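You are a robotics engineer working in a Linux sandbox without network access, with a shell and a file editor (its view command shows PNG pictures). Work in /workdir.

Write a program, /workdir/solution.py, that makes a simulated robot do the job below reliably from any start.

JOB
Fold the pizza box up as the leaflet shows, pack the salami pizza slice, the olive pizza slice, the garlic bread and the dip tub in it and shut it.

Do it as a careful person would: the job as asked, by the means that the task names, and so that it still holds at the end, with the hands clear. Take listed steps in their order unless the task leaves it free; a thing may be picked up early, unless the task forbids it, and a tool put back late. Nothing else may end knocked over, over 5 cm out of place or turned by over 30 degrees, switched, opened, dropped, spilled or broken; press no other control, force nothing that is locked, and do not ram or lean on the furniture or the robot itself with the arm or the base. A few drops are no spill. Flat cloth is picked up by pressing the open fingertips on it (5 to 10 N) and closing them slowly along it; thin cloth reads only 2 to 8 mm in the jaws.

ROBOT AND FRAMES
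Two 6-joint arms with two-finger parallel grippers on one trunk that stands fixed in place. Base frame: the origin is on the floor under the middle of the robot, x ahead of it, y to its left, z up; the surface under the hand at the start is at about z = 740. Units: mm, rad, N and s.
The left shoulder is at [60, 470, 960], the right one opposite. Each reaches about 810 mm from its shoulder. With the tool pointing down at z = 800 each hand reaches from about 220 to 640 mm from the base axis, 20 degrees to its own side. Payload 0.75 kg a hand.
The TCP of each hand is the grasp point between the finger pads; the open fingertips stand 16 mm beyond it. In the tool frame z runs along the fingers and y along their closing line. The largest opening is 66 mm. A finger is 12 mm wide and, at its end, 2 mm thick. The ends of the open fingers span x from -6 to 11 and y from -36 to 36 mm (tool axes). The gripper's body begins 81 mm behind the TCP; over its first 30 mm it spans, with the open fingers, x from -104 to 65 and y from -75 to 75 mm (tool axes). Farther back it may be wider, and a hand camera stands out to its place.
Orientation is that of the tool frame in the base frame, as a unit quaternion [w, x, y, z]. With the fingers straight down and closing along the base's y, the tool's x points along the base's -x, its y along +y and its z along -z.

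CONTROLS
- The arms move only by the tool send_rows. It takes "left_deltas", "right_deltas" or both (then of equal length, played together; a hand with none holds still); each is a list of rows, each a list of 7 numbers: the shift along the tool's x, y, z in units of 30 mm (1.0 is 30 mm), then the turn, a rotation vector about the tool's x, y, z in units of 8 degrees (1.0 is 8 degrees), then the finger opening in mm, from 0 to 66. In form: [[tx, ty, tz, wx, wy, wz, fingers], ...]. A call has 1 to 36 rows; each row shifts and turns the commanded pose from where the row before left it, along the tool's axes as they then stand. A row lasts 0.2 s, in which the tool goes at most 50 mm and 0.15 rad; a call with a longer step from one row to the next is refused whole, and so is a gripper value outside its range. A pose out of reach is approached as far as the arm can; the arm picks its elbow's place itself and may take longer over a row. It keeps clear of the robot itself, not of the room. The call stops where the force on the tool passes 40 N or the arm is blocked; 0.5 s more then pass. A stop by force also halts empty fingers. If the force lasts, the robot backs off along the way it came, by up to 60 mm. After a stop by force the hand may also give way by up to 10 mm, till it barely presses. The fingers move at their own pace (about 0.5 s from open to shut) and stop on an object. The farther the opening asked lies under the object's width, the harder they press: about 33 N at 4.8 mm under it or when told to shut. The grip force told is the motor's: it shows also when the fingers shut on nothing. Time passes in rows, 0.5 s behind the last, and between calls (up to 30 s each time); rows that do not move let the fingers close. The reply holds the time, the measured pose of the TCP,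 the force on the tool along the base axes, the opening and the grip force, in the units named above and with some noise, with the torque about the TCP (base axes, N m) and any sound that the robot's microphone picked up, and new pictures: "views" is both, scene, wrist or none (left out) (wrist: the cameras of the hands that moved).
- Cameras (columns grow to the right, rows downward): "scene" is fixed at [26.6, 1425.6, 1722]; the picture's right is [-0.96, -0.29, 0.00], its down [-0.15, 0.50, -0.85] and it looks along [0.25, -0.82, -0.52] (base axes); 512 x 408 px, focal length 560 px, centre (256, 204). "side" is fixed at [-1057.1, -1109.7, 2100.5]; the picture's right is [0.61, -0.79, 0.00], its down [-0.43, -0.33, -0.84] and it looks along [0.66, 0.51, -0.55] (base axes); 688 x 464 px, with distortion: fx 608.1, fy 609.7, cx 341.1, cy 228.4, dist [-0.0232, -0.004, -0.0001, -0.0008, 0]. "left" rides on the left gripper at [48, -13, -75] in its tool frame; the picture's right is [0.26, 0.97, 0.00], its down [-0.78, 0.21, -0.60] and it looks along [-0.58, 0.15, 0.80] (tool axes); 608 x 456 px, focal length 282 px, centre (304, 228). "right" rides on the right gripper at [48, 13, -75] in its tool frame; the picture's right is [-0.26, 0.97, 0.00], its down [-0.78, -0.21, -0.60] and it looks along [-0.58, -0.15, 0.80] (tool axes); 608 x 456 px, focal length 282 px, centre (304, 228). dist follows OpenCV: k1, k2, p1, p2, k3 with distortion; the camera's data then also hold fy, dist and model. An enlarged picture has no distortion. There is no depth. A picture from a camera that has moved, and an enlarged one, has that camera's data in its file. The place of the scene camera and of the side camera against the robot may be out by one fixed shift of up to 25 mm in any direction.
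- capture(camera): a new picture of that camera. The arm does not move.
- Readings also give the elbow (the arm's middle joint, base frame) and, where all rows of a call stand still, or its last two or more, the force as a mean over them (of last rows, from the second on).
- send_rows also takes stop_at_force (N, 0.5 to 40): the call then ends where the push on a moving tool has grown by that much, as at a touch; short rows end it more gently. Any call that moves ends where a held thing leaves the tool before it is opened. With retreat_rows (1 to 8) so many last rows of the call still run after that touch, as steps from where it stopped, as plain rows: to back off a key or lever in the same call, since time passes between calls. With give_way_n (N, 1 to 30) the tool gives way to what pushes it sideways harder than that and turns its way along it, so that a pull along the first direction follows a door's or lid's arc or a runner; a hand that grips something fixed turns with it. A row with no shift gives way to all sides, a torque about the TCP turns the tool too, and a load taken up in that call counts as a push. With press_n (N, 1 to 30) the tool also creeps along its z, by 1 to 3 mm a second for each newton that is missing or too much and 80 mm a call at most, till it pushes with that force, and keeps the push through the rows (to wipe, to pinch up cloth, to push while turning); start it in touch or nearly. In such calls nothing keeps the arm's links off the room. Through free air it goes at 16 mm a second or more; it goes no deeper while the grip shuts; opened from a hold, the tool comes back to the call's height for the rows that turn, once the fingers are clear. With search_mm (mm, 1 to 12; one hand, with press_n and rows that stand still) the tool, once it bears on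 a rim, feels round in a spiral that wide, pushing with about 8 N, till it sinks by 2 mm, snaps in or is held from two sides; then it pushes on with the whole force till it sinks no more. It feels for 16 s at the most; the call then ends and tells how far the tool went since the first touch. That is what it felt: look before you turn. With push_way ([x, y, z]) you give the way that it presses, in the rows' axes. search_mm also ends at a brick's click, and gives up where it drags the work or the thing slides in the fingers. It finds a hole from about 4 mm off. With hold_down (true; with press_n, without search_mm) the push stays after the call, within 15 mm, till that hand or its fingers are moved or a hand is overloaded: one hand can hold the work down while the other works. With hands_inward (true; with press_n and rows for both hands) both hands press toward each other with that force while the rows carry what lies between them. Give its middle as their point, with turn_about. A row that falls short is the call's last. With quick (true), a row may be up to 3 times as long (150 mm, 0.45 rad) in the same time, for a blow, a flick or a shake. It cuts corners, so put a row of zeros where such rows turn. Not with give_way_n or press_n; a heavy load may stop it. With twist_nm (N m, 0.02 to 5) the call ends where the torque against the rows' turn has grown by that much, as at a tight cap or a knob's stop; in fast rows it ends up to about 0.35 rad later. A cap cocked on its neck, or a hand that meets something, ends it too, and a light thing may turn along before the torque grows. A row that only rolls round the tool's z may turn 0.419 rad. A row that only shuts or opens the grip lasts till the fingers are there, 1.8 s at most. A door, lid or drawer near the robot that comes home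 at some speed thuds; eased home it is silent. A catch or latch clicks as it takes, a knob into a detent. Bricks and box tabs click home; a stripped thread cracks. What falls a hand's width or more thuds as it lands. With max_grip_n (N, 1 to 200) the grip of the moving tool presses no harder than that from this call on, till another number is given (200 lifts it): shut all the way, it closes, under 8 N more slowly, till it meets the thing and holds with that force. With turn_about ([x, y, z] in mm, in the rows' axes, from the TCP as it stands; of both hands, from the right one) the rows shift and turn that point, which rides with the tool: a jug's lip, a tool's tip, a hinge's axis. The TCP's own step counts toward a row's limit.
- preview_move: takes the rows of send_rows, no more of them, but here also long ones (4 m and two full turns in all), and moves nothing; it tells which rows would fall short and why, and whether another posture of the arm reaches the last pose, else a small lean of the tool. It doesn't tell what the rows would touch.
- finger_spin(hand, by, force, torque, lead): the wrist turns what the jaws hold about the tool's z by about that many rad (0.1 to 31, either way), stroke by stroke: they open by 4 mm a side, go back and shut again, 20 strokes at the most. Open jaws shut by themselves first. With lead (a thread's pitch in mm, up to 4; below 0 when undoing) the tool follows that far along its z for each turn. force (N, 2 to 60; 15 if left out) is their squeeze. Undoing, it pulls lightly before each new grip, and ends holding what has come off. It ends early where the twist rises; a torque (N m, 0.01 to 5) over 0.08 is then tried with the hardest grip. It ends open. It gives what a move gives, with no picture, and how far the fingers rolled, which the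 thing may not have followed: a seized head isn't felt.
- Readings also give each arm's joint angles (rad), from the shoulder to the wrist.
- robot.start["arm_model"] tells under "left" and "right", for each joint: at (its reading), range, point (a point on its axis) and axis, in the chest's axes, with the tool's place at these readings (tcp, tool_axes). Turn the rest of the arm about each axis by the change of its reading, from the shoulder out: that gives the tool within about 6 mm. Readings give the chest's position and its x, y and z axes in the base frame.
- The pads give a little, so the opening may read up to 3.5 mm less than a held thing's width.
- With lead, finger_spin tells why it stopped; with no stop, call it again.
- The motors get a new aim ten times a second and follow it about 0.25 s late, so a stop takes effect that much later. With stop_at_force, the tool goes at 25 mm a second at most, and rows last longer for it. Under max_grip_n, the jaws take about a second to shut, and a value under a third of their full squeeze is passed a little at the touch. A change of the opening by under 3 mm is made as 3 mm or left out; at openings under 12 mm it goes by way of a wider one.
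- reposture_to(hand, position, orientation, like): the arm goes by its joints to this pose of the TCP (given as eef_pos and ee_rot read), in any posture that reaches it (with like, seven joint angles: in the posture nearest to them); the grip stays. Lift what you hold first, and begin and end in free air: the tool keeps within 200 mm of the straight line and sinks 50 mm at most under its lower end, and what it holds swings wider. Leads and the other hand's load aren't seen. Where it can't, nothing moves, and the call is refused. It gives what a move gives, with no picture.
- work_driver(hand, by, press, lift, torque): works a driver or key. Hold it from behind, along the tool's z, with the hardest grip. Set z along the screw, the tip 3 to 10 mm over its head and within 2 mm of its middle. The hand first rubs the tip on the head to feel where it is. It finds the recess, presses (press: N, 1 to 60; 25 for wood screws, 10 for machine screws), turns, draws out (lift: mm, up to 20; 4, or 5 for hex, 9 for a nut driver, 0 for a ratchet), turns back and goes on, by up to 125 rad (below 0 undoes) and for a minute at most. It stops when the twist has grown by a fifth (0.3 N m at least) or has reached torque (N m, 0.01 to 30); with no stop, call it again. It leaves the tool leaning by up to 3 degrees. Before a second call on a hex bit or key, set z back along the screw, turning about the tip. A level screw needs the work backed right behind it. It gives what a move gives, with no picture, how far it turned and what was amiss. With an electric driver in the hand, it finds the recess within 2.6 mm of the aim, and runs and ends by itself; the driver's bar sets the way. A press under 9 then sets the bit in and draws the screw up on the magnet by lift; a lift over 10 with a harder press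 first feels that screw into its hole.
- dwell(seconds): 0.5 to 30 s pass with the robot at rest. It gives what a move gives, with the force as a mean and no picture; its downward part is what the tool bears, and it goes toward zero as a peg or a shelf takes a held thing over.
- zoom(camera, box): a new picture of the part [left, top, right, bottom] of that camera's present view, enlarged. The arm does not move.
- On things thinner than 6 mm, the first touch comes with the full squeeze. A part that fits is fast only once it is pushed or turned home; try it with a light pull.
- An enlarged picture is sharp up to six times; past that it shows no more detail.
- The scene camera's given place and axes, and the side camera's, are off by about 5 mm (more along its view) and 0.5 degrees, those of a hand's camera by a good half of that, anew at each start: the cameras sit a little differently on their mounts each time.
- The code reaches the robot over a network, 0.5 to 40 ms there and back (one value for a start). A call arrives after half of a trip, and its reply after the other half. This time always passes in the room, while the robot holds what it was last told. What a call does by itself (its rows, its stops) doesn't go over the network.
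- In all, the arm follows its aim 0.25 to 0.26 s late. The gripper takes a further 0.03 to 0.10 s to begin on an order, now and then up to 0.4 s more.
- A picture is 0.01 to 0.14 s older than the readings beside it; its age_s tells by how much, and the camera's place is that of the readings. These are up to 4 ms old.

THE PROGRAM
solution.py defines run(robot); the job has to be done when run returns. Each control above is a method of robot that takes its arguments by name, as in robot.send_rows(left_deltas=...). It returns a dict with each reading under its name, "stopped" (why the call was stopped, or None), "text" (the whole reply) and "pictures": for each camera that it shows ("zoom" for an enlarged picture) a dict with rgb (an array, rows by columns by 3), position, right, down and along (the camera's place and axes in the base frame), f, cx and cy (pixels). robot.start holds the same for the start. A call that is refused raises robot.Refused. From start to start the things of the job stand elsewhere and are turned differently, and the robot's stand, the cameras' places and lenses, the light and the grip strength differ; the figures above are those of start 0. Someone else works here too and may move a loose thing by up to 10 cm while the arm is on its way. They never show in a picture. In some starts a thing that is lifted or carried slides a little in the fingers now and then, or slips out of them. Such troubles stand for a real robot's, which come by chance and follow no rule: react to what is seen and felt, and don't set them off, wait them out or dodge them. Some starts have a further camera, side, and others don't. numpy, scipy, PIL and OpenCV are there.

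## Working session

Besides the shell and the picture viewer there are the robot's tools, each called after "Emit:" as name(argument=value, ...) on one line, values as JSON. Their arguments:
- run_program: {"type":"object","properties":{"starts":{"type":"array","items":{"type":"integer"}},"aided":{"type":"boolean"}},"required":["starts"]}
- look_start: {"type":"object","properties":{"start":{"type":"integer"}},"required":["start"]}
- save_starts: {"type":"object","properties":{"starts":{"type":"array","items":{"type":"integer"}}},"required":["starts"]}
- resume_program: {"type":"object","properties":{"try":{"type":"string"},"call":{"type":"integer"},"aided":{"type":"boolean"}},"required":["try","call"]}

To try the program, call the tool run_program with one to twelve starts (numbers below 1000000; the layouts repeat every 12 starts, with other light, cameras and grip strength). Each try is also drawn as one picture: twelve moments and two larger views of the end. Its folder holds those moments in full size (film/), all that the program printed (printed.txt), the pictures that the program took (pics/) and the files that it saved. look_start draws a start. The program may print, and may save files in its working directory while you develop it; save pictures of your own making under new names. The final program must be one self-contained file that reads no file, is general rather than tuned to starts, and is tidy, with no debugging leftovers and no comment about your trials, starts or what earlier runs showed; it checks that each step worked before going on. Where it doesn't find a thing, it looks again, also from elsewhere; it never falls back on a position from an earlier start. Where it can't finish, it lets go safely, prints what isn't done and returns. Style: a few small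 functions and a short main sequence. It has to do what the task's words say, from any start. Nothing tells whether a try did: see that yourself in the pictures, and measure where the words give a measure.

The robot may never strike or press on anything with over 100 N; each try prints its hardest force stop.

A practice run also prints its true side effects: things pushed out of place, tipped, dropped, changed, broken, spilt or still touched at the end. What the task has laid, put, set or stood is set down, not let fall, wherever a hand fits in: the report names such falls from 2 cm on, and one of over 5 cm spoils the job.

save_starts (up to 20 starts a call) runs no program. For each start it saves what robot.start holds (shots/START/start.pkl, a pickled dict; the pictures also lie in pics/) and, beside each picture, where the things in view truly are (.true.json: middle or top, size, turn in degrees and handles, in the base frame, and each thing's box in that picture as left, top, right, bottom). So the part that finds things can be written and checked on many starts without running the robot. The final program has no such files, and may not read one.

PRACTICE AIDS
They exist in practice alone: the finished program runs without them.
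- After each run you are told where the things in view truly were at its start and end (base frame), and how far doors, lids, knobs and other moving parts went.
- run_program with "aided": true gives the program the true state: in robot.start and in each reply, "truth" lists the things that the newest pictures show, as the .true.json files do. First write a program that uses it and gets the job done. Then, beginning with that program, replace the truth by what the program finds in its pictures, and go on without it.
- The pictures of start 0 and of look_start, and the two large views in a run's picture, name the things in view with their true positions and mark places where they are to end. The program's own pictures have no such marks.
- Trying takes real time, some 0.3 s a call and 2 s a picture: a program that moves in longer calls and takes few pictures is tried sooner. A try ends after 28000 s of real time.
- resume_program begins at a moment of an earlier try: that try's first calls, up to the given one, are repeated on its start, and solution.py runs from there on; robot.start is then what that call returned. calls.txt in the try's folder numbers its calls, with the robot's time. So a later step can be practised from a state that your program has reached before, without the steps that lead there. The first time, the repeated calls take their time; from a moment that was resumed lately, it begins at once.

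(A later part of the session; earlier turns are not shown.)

```bash
cd /workdir; ls; wc -l src/*
```

```text
dev
final.py
pics
runs
shots
solution.py
src
start0
tmp
  103 src/a_core.py
   66 src/b_model.py
  165 src/c_vision.py
  164 src/d_arm.py
  101 src/e_look.py
  307 src/f_fold.py
  207 src/g_food.py
  132 src/h_steps.py
 1245 total
```

```bash
cd /workdir; cat src/a_core.py src/b_model.py src/d_arm.py
```

```text
"""Folds the pizza box as the leaflet shows, packs the four foods in it and shuts it.

Lengths are in mm and angles in degrees, except for the joints (rad).  The box's frame has its origin under the
middle of its floor, x toward the robot ("near"), y toward the lid ("back") and z up.
"""
from collections import namedtuple
from itertools import cycle, product
from types import SimpleNamespace

import cv2
import numpy as np
from numpy.linalg import inv, norm
from scipy.optimize import least_squares
from scipy.spatial.transform import Rotation

TABLE = 740
BOARD = 752                 # top of the board that the food lies on
TABLE_EDGE = 265            # nearer to the robot than this there may be no table
BOARD_EDGE = 150            # farther to the left than this the board with the food may lie
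CARD = 3                    # thickness of the card
OPEN = 66                   # widest opening of the fingers
TIP = (2, 0, 18)            # the end of the shut fingers, in the tool's frame
X, Y, Z = np.eye(3)


class NotDone(Exception):
    """A step could not be finished."""


# ---------------------------------------------------------------- frames

def sin(degrees):
    return np.sin(np.radians(degrees))


def cos(degrees):
    return np.cos(np.radians(degrees))


def unit(v):
    return np.asarray(v, float) / norm(v, axis=-1, keepdims=True)


def rotation(vector):
    return Rotation.from_rotvec(vector, degrees=True).as_matrix()


def rotation_vector(T):
    return Rotation.from_matrix(T[:3, :3]).as_rotvec(degrees=True)


def frame(axes, origin):
    T = np.eye(4)
    T[:3, :3], T[:3, 3] = axes, origin
    return T


def shift(x=0, y=0, z=0):
    return frame(np.eye(3), (x, y, z))


def turn(axis, degrees, point=(0, 0, 0)):
    R = rotation(unit(axis) * degrees)
    return frame(R, point - R @ point)


def nudge(d):
    """The frame of a shift and a rotation vector, given as six numbers."""
    return frame(rotation(d[3:]), d[:3])


def six(T):
    return np.r_[T[:3, 3], rotation_vector(T)]


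def apply(T, points):
    return np.asarray(points, float) @ T[:3, :3].T + T[:3, 3]


def on_table(x, y, yaw=180):
    return shift(x, y, TABLE) @ turn(Z, yaw)


def tool(place, along, closing, at=TIP):
    """The tool's pose with its point `at` on `place` and the fingers pointing `along`."""
    z = unit(along)
    y = unit(closing - z * (z @ closing))
    R = np.c_[np.cross(y, z), y, z]
    return frame(R, place - R @ at)


def between(A, B, step=20, degrees=6):
    """Poses that take the fingertips straight from A to B."""
    a, b, spin = apply(A, TIP), apply(B, TIP), rotation_vector(inv(A) @ B)
    n = int(max(norm(b - a) / step, norm(spin) / degrees)) + 1
    turned = [(t, A[:3, :3] @ rotation(spin * t)) for t in ramp(0, 1, n)]
    return [frame(R, a + t * (b - a) - R @ TIP) for t, R in turned]


def ramp(start, end, n):
    return np.linspace(start, end, n + 1)[1:]


# ---------------------------------------------------------------- the shape of the box

def mirrored(half):
    return [(-x, y) for x, y in half[::-1]]


def make_panels():
    """For each panel of the flat blank: the panel it hangs on, a point and the axis of its crease, and its outline."""
    halves = {'floor': (None, (0, 0), X, [(96.5, -101.7), (96.5, 101.7)]),
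              'front': ('floor', (0, -101.7), -X, [(98.2, -151.1), (98.2, -101.7)]),
              'wall top': ('front', (0, -149.6), -X, [(94.2, -156.4), (94.2, -151.1)]),
              'inner wall': ('wall top', (0, -156.4), -X,
                             [(36, -204), (38, -207.2), (68, -207.2), (70, -204), (90.8, -204), (94, -156.4)]),
              'back': ('floor', (0, 101.7), X, [(96.8, 101.7), (96.8, 151.3)]),
              'lid': ('back', (0, 149.8), X, [(93.3, 151.3), (93.3, 344.5)]),
              'lid flap': ('lid', (0, 343), X, [(87.8, 344.5), (76, 383.5)])}
    panels = {name: (*hinge, half + mirrored(half)) for name, (*hinge, half) in halves.items()}
    side = [(96.5, -99.7), (144.8, -99.7), (144.8, 99.7), (96.5, 99.7)]
    front_ear = [(100.5, -159.5), (132.8, -159.5), (142.8, -139.5), (142.8, -99.7), (100.5, -99.7)]
    back_ear = [(100.5, 99.7), (142.8, 99.7), (142.8, 135), (132.8, 153.7), (100.5, 153.7)]
    wing = [(93.3, 156), (102, 159), (111.8, 166), (122, 181), (132.4, 200), (132.4, 321.7), (93.3, 337)]
    for s, end, place in ((1, 'near', list), (-1, 'far', mirrored)):
        panels[end + ' side'] = ('floor', (s * 96.5, 0), -s * Y, place(side))
        panels[end + ' front ear'] = (end + ' side', (0, -98.2), -X, place(front_ear))
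        panels[end + ' back ear'] = (end + ' side', (0, 98.2), X, place(back_ear))
        panels[end + ' wing'] = ('lid', (s * 91.7, 0), -s * Y, place(wing))
    return panels


def make_rims():
    """Points along the edges of both faces of each panel: place, direction and the panel's number."""
    rims = []
    for k, (*_, outline) in enumerate(PANELS.values()):
        for a, b in zip(np.array(outline), np.roll(outline, -1, 0)):
            n = int(norm(b - a) / 5)
            rims += [(*(a + (b - a) * (i + .5) / n), z, *unit(b - a), 0, k) for i in range(n) for z in (0, CARD)]
    rims = np.array(rims)
    return rims[:, :3], rims[:, 3:6], rims[:, 6].astype(int)


def make_sheet():
    """A map of the flat blank, two cells to the mm: bit k is set where panel k lies."""
    sheet = np.zeros((1600, 1600), np.int32)
    for k, (*_, outline) in enumerate(PANELS.values()):
        sheet |= cv2.fillPoly(np.zeros_like(sheet), [np.int32(np.array(outline) * 2 + 800.5)], 1 << k)
    return sheet


def panel_frames(angles):
    """Where each panel of the flat blank has gone when the creases are bent by these angles."""
    frames = {None: np.eye(4)}
    for name, (parent, point, axis, _) in PANELS.items():
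        frames[name] = frames[parent] @ turn(axis, angles[name], (*point, CARD / 2))
    return {name: frames[name] for name in PANELS}


def hangs_on(name):
    return [] if name is None else [name] + hangs_on(PANELS[name][0])


PANELS = make_panels()
RIM_POINTS, RIM_DIRECTIONS, RIM_PANELS = make_rims()
SHEET = make_sheet()
MOVED_BY = np.array([[crease in hangs_on(name) for crease in PANELS] for name in PANELS])


# ---------------------------------------------------------------- the arms

JOINTS = [0, 1, 3, 4, 5, 6]
SLACK = np.radians([.17, .95, .48, .14, .3, .23])       # by how much friction holds each joint back
NUDGE = np.radians(.3)                                  # how much more a joint that sticks is sent each time
PLAY = np.array([.05, .05, .4, .1, .1, .15])


class Arm:
    """One arm and its camera.  It takes and tells poses in the box's frame."""

    def __init__(self, robot, name, box):
        model, chest = robot.start['arm_model'][name], np.array(robot.start['chest position'])
        self.robot, self.name, self.box = robot, name, box
        self.zero, self.limits = np.array(model['at'])[JOINTS], np.array(model['range'])[JOINTS].T
        self.pivots, self.axes = np.array(model['point'])[JOINTS] + chest, unit(np.array(model['axis'])[JOINTS])
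        self.home = frame(Rotation.from_matrix(np.transpose(model['tool_axes'])).as_matrix(), model['tcp'] + chest)
        self.errors = np.zeros(18)      # of the joints' readings, the arm's base and the camera's mount
        self.gap, self.clicks = OPEN, 0
        self.read(robot.start)
        self.mount = inv(self.reading) @ camera_frame(robot.start['pictures'][name])
        self.start_afresh()

    def read(self, reply):
        w, x, y, z = reply[self.name + '_ee_rot']
        self.reading = frame(Rotation.from_quat([x, y, z, w]).as_matrix(), reply[self.name + '_eef_pos'])
        self.joints = self.solve(self.reading, np.array(reply[self.name + '_joint angles'])[JOINTS])[0]
        self.opening = reply[self.name + '_finger_gap']
        self.clicks += reply['text'].count('click')
        return reply

    def start_afresh(self):
        self.aimed, self.sent, self.lag, self.target = self.joints, self.joints, np.zeros(6), self.pose(self.joints)

    def chain(self, joints):
        """The tool's pose at these joint readings, and how it moves with each of them."""
        T, pivots, axes = np.eye(4), [], []
        turns = Rotation.from_rotvec(self.axes * (joints - self.zero)[:, None]).as_matrix()
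        for R, pivot, axis in zip(turns, self.pivots, self.axes):
            pivots.append(apply(T, pivot))
            axes.append(T[:3, :3] @ axis)
            T = T @ frame(R, pivot - R @ pivot)
        T = T @ self.home
        return T, np.c_[np.cross(axes, T[:3, 3] - pivots), 200 * np.array(axes)].T

    def solve(self, T, joints):
        """The joint readings for a tool pose, found from a guess, and how far they fall short."""
        for _ in range(40):
            now, J = self.chain(joints)
            miss = np.r_[T[:3, 3] - now[:3, 3], 200 * np.radians(rotation_vector(T @ inv(now)))]
            if norm(miss) < .02:
                break
            step = np.linalg.solve(J.T @ J + 4 * np.eye(6), J.T @ miss)
            joints = np.clip(joints + step * min(1, .4 / abs(step).max()), *self.limits)
        return joints, norm(miss)

    def base(self):
        return shift(*self.pivots[1]) @ nudge(self.errors[6:12]) @ shift(*-self.pivots[1])

    def pose(self, joints):
        """Where the tool truly is, in the robot's frame."""
        return self.base() @ self.chain(joints + np.radians(self.errors[:6]))[0]

    def camera(self, joints):
        return self.pose(joints) @ nudge(self.errors[12:]) @ self.mount

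    def reach(self, pose, guess):
        offsets = np.radians(self.errors[:6])
        joints, miss = self.solve(inv(self.base()) @ self.box.pose @ pose, guess + offsets)
        return joints - offsets, miss

    def posture(self, pose):
        """The joints for a pose, elbow up and wrist down, and how far they fall short."""
        x, y, _ = apply(self.box.pose @ pose, TIP) - self.pivots[1]
        waist = np.arctan2(y, x) * self.axes[0, 2]
        found = [self.reach(pose, np.array([waist, .3, 1.4, 0, 1.3, roll])) for roll in (0, -2, 2)]
        return min(found, key=lambda f: f[1] + .1 * abs(f[0][3]) + .01 * abs(f[0][5]))

    def manages(self, poses, joints):
        """Whether the arm can follow these poses from a posture, with some play left in each joint."""
        for pose in poses:
            joints, miss = self.reach(pose, joints)
            if miss > .5 or (np.minimum(joints - self.limits[0], self.limits[1] - joints) < PLAY).any():
                return False
        return True

    @property
    def aim(self):
        return inv(self.box.pose) @ self.target

    @property
    def at(self):
        return inv(self.box.pose) @ self.pose(self.joints)

    def rows(self, path, pressing):
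        """Rows for send_rows; each joint is sent ahead by its slack, on the side that it is moving to."""
        rows, last = [], self.chain(self.sent)[0]
        for pose, self.gap in path:
            joints = self.reach(pose, self.aimed)[0]
            if not pressing:
                self.lag = np.clip(self.lag + (joints - self.aimed) / np.radians(.12), -1, 1)
            self.aimed, self.sent, self.target = joints, joints + SLACK * self.lag, self.box.pose @ pose
            for step in between(last, self.chain(self.sent)[0], 44, 8):
                rows.append([*(six(inv(last) @ step) / np.repeat([30, 8], 3)).tolist(), float(self.gap)])
                last = step
        return rows

    def follow(self, path, **options):
        """Plays a list of (pose, opening) and tells whether the arm got through it."""
        rows = self.rows(path, 'press_n' in options)
        for k in range(0, len(rows), 36):
            reply = self.read(self.robot.send_rows(**{self.name + '_deltas': rows[k:k + 36]}, **options))
            if reply['stopped'] or 'out of reach' in reply['text']:
                self.start_afresh()
                return False
        return True

    def press(self, path, force, way=-Z, **options):
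        return self.follow(path, press_n=force, push_way=(unit(way) @ self.aim[:3, :3]).tolist(), **options)

    def grip(self, gap, force=200):
        return self.follow([(self.aim, gap)] * 2, max_grip_n=force)

    def glide(self, poses, gap):
        """Follows poses through free air, where the readings tell what the motors were last sent."""
        before = self.joints
        if not self.follow([(pose, self.gap if gap is None else gap) for pose in poses]):
            return False
        moved = (abs(self.lag) > .99) & (abs(self.joints - before) > np.radians(.3))
        stuck = self.sent - np.clip(self.sent, self.joints - SLACK, self.joints + SLACK)
        self.sent = np.where(moved, self.joints + SLACK * self.lag, self.sent - np.clip(stuck, -NUDGE, NUDGE))
        self.aimed = self.joints
        self.lag = np.clip((self.sent - self.joints) / SLACK, -1, 1)
        return True

    def move(self, pose, gap=None, within=8):
        """Goes straight to a pose, and tells whether the fingertips came that near to it."""
        for _ in range(3):
            self.glide(between(self.aim, pose), gap)
            if norm(apply(self.at, TIP) - apply(pose, TIP)) < within:
                return True
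        return False

    def rise(self, height=90, gap=None):
        lift = height - apply(self.aim, TIP)[2]
        if lift > 10:
            self.move(shift(z=lift) @ self.aim, gap, within=15)

    def travel(self, pose, gap=None):
        """Goes to a pose, the fingertips on a straight line and the wrist turning as its joints allow."""
        goal, end = self.posture(pose)[0], apply(pose, TIP)
        for _ in range(3):
            start, path = apply(self.aim, TIP), []
            for t in ramp(0, 1, int(max(norm(end - start) / 30, norm(goal - self.aimed) / .12)) + 1):
                R = (inv(self.box.pose) @ self.pose(self.aimed + t * (goal - self.aimed)))[:3, :3]
                path.append(frame(R, start + t * (end - start) - R @ TIP))
            if self.glide(path, gap):
                return

    def wait(self, seconds):
        self.read(self.robot.dwell(seconds=seconds))

    def look(self):
        return View(self.robot.capture(camera=self.name)['pictures'][self.name], self.camera(self.joints))
```

```bash
cd /workdir; cat src/c_vision.py src/e_look.py
```

```text
# ---------------------------------------------------------------- seeing the box

Fit = namedtuple('Fit', 'box angles hits misses weight')


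def camera_frame(picture):
    axes = np.c_[picture['right'], picture['down'], picture['along']]
    return frame(Rotation.from_matrix(axes).as_matrix(), picture['position'])


class View:
    """A hand camera's picture.

    `tone` sorts it into brown (1), bare table (-1) and anything else (0); in `kind` only the card is left as brown.
    """

    def __init__(self, picture, camera):
        self.camera, self.f = camera, picture['f']
        self.centre = np.array([picture['cx'], picture['cy']]) - .5
        rgb = cv2.GaussianBlur(picture['rgb'].astype('f4'), (0, 0), .7) + 6
        rows, columns = np.indices(rgb.shape[:2])
        rays = np.dstack([columns - self.centre[0], rows - self.centre[1], np.full(rows.shape, self.f)])
        x, y, _ = np.moveaxis(self.on_plane(rays, TABLE), 2, 0)
        work = rgb[(x > TABLE_EDGE) & (x < 720) & (abs(y + 100) < 550)]
        self.rgb = rgb / np.median(work[work[:, 2] >= .85 * np.percentile(work[:, 2], 96)], 0)
        warmth, bright = np.log(self.rgb[..., 0] / self.rgb[..., 2]), self.rgb.max(2)
        self.tone = np.float32((warmth > .24) & (bright > .24)) - ((warmth < .19) & (bright > .45))
        self.kind = self.tone * (y < BOARD_EDGE)

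    def project(self, points):
        """Pixels of points that are given in the camera's frame."""
        return self.centre + self.f * points[..., :2] / np.maximum(points[..., 2:], 1)

    def on_plane(self, rays, height):
        """Where rays that are given in the camera's frame meet a level plane, in the robot's frame."""
        rays = rays @ self.camera[:3, :3].T
        return self.camera[:3, 3] + rays * (height - self.camera[2, 3]) / np.minimum(rays[..., 2:], -1e-6)

    def sample(self, image, pixels):
        x, y = np.float32(pixels[..., 0]), np.float32(pixels[..., 1])
        return cv2.remap(image, x, y, cv2.INTER_LINEAR)


def meets_card(frames, eye, targets):
    """Which rays from the eye through the targets meet a panel."""
    hit = np.zeros(len(targets), bool)
    for k, back in enumerate(inv(frames)):
        start, rays = apply(back, eye), (targets - eye) @ back[:3, :3].T
        for face in (0, CARD):
            t = (face - start[2]) / (rays[:, 2] + 1e-9)
            x, y = np.clip((start[:2] + t[:, None] * rays[:, :2]) * 2 + 800.5, 0, 1599).astype(int).T
            hit |= (t > 0) & (SHEET[y, x] >> k & 1 > 0)
    return hit


def silhouette(view, box, angles):
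    """Points of the box's outline as the camera would see it, the outward way at each, and their panels."""
    frames = np.array(list(panel_frames(angles).values()))
    eye = inv(box) @ view.camera
    points = np.einsum('nij,nj->ni', frames[RIM_PANELS, :3, :3], RIM_POINTS) + frames[RIM_PANELS, :3, 3]
    along = np.einsum('nij,nj->ni', frames[RIM_PANELS, :3, :3], RIM_DIRECTIONS)
    rays = points - eye[:3, 3]
    across = unit(np.cross(rays, along))
    pixel = across * norm(rays, axis=1, keepdims=True) / view.f
    hit = {k: meets_card(frames, eye[:3, 3], points + k * pixel) for k in (-5, -1, 1, 5)}
    side = np.int8(hit[-1] & hit[-5] & ~hit[1] & ~hit[5]) - np.int8(hit[1] & hit[5] & ~hit[-1] & ~hit[-5])
    keep = (side != 0) & (rays @ eye[:3, 2] > 40)
    return points[keep], (across * side[:, None])[keep], RIM_PANELS[keep]


def search(view, box, angles, reach, swing, step):
    """The score and pose of the best place for the box within `reach` mm and `swing` degrees of the guess."""
    points, outward, _ = silhouette(view, box, angles)
    if len(points) < 20:
        return -np.inf, box
    steps = np.arange(-(reach // step), reach // step + 1) * step
    shifts = np.array([(x, y, 0) for x in steps for y in steps])
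    to_camera, best = inv(view.camera) @ box, []
    for yaw in np.linspace(-swing, swing, int(swing * 3 / step) * 2 + 1):
        kinds = []
        for side in (-1, 1):
            seen = apply(to_camera @ turn(Z, yaw), points[::2] + side * step * outward[::2])
            kinds.append(view.sample(view.kind, view.project(seen + (shifts @ to_camera[:3, :3].T)[:, None])))
        scores = np.minimum(kinds[0], -kinds[1]).sum(1) - .02 * norm(shifts, axis=1)
        best.append((scores.max(), box @ shift(*shifts[scores.argmax()]) @ turn(Z, yaw)))
    return max(best, key=lambda found: found[0])


def find_edges(view, pixels, normals, reach):
    """How far along each normal the card gives way to the table (nan: nowhere), and whether that place is in view."""
    offsets = np.arange(-reach - 3, reach + 4)
    lines = pixels[:, None] + normals[:, None] * offsets[:, None]
    kind, blue = view.sample(view.kind, lines), view.sample(view.rgb[..., 2], lines)
    rise = (blue[:, 4:-2] - blue[:, 2:-4]) / (blue[:, 6:] + .05)
    rise *= (kind[:, :-6] > .3) & (kind[:, 6:] < -.3)
    k = np.clip((rise * np.exp(-(offsets[3:-3] / reach) ** 2)).argmax(1), 1, 2 * reach - 1)
    before, top, after = (rise[np.arange(len(k)), k + i] for i in (-1, 0, 1))
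    found = k - reach + np.clip(.5 * (before - after) / np.minimum(before - 2 * top + after, -1e-6), -.5, .5)
    return np.where(top > .06, found, np.nan), (abs(kind[:, [reach - 2, reach + 8]]) > .5).all(1)


def crease_levers(angles, points, gradients, panels):
    """How each measured edge moves for a degree at each crease."""
    columns = []
    for T, (_, point, axis, _) in zip(panel_frames(angles).values(), PANELS.values()):
        columns.append(np.cross(points - apply(T, (*point, CARD / 2)), gradients) @ (T[:3, :3] @ axis))
    return np.radians(np.transpose(columns)) * MOVED_BY[panels]


def refine(view, box, angles, spread, reaches):
    """Fits the box's pose and creases to the edges in the picture; `spread` tells how far each may be off."""
    change, prior = np.zeros(len(spread)), np.diag(1 / np.square(spread))
    fit = Fit(box, angles, 0, 0, None)
    for reach in reaches:
        points, outward, panels = silhouette(view, fit.box, fit.angles)
        if len(points) < 20:
            return Fit(box, angles, 0, 0, None)
        to_camera = inv(view.camera) @ fit.box
        seen = apply(to_camera, points)
        planes = outward @ to_camera[:3, :3].T
        off, visible = find_edges(view, view.project(seen), unit(planes[:, :2]), reach)
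        gradients = outward * (view.f / seen[:, 2] / norm(planes[:, :2], axis=1))[:, None]
        rows = np.c_[gradients, np.radians(np.cross(points, gradients)),
                     crease_levers(fit.angles, points, gradients, panels)][np.isfinite(off)]
        errors, step, scale = off[np.isfinite(off)], np.zeros(len(spread)), max(reach / 4, 1)
        for wide in (3, 1.5, 1):
            weights = .25 / (scale * (1 + ((errors - rows @ step) / (wide * scale)) ** 2)) ** 2
            weight = rows.T @ (rows * weights[:, None])
            step = np.linalg.solve(weight + prior, rows.T @ (weights * errors) - prior @ change)
        change += step
        hit = abs(off) < 2.5
        visible &= view.on_plane(seen, TABLE)[:, 0] > TABLE_EDGE
        fit = Fit(fit.box @ nudge(step[:6]), dict(zip(PANELS, change[6:] + list(angles.values()))),
                  hit.sum(), (visible & ~hit).sum(), weight[:6, :6])
    return fit


def overlap(view, box, angles):
    """By how many pixels the card outweighs the table within the box's outline."""
    covered = np.zeros(view.kind.shape, np.uint8)
    for k, T in enumerate(panel_frames(angles).values()):
        pixels = view.project(apply(inv(view.camera) @ box @ T, RIM_POINTS[RIM_PANELS == k]))
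        for face in (pixels[::2], pixels[1::2]):
            cv2.fillPoly(covered, [np.int32(np.clip(face, -3e3, 3e3) * 16)], 1, shift=4)
    return view.kind[covered > 0].sum()


def locate(view, box, options, reach=40, swing=8, sure=True):
    """The box near the guess, with its creases near one of the `options`, or None if the picture doesn't show it.

    With `sure` the camera's pose is trusted, so that the box is known to lie flat at the table's height.
    """
    step = 10 if sure else 20
    spread = [15, 15, *((1.2, .25, .25) if sure else (20, 4, 4)), 5]
    for name, (parent, *_) in PANELS.items():
        loose = 4 if name.endswith(' ear') and options[0][parent] > 70 else 1.5 if options[0][name] else .1
        spread.append(20 if np.ptp([o[name] for o in options]) else loose)
    found = sorted(((*search(view, box, o, reach, swing, step), o) for o in options), key=lambda f: -f[0])
    starts = [(B, o) for _, B, o in found[:4]] + [(box, o) for *_, o in found[:2]]
    reaches = (24, 16, 10, 6, 4, 4) if sure else (40, 32, 24, 16, 10, 6, 4, 4)
    fits = [refine(view, B, o, spread, reaches) for B, o in starts]
    fits = [fit for fit in fits if fit.hits >= 40 and fit.misses < .35 * fit.hits]
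    return max(fits, key=lambda fit: overlap(view, fit.box, fit.angles), default=None)


# ---------------------------------------------------------------- knowing where the box and the hands are

ERROR_SPREAD = np.array([1, .4, .4, 2, 2, 3, 4, 4, 3, .2, .2, .2, .4, .4, .4, .3, .3, .3])
ANY_ANGLE = (0, 15, 30, 45, 60, 75, 90, 105)


def camera_place(view, mount):
    """Where the camera sits on the hand, from the sharp corners of the two open fingertips in its picture."""
    rays, corners = [], [(7, OPEN / 2, 16), (7, -OPEN / 2, 16)]
    for corner in corners:
        edges = corner + np.array([(0, 0, 0), (-10, 0, 0), (3, 4 * np.sign(corner[1]), -10)])
        tip, *beside = view.project(apply(inv(mount), edges))
        window = tip + np.stack(np.meshgrid(*[np.arange(-28, 28, .25)] * 2), -1)
        red = view.sample(view.rgb[..., 0], window)
        _, patches = cv2.connectedComponents(np.uint8(red < np.percentile(red, (5, 80)) @ (.55, .45)))
        finger = window[patches == np.bincount(patches[patches > 0]).argmax()]
        pixel = finger[(finger @ unit(tip - beside).sum(0)).argmax()]
        rays.append(mount[:3, :3] @ unit([*(pixel - view.centre), view.f]))
    across = [np.eye(3) - np.outer(ray, ray) for ray in rays]
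    return np.linalg.solve(sum(across), sum(A @ corner for A, corner in zip(across, corners)))


def calibrate(arm, sightings):
    """Finds the errors of the arm's readings, and the box's place, that best explain several sightings of it."""
    data, guess = [], arm.box.pose
    for joints, view, fit in sightings:
        seen = inv(view.camera) @ fit.box
        wobble = np.array([six(inv(seen) @ nudge(d) @ seen) for d in np.diag([.4, .4, .4, .1, .1, .1])])
        data.append((joints, seen, np.linalg.cholesky(inv(inv(fit.weight + np.eye(6) / 100) + wobble.T @ wobble))))

    def misfit(x):
        arm.errors, arm.box.pose = x[:18] * ERROR_SPREAD, guess @ shift(*x[18:20]) @ turn(Z, x[20])
        return np.concatenate([x[:18]] + [six(inv(arm.camera(q) @ seen) @ arm.box.pose) @ W for q, seen, W in data])

    misfit(least_squares(misfit, np.r_[arm.errors / ERROR_SPREAD, 0, 0, 0], loss='soft_l1', f_scale=3).x)
    arm.target = arm.pose(arm.aimed)


def laid_flat(pose):
    return on_table(*pose[:2, 3], np.degrees(np.arctan2(pose[1, 0], pose[0, 0])))


def visit(arm, x, y, height, heading, lean=(0, 0)):
    """Takes the open hand to a place over the table, in the robot's frame, with its camera facing `heading`."""
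    pose = tool((x, y, TABLE + height), (*lean, -1), np.array([-sin(heading), cos(heading), 0]))
    arm.rise(min(height, 110))
    arm.travel(inv(arm.box.pose) @ pose, OPEN)


def survey(arm, views, enough, reach=80, swing=10):
    """Visits places to look at the flat blank from, till `enough` of them have shown it."""
    sightings, places = [], []
    for place in views:
        visit(arm, *place)
        view = arm.look()
        fit = locate(view, arm.box.pose, [arm.box.angles], reach, swing, sure=False)
        if fit:
            places.append(camera_place(view, arm.mount))
            sightings.append((arm.joints, view, fit))
            arm.box.pose, arm.mount[:3, 3] = laid_flat(fit.box), np.median(places, 0)
            calibrate(arm, sightings)
        if len(sightings) == enough:
            return
    if len(sightings) < enough / 2:
        raise NotDone('the blank was not found')


def sight(arm, options=({},), reach=40, swing=8):
    """Looks for the box near where it was, notes its pose and the creases that were in doubt, and tells if it could."""
    box = arm.box
    fit = locate(arm.look(), laid_flat(box.pose), [box.angles | option for option in options], reach, swing)
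    if fit:
        box.pose = fit.box
        box.angles |= {crease: fit.angles[crease] for crease in options[0]}
    return fit is not None


def find_box(arm, options=({},)):
    """Looks for the box from high up, from one place after another."""
    x, y = arm.box.pose[:2, 3]
    views = {'right': [(x - 90, y - 60, 260, 0), (x - 40, y - 160, 240, 50), (x - 90, y - 20, 200, -50)],
             'left': [(x - 30, max(y + 200, 40), 220, -90), (x - 80, max(y + 160, 40), 260, -40)]}
    for view in views[arm.name]:
        visit(arm, *view)
        if sight(arm, options, 130, 30):
            return
    raise NotDone('the box was lost from sight')


def hover(arm, pose, options=({},), reach=40, swing=8):
    """Takes the hand to a pose over the box and makes sure of the box from there, if need be from higher up."""
    for again in (False, True, True):
        arm.rise(min(apply(pose, TIP)[2], 80))
        arm.travel(pose, OPEN)
        if not sight(arm, options, reach, swing):
            if again:
                return
            find_box(arm, options)
        if norm(apply(arm.aim, TIP) - apply(pose, TIP)) < 30:
            return
    arm.travel(pose)
```

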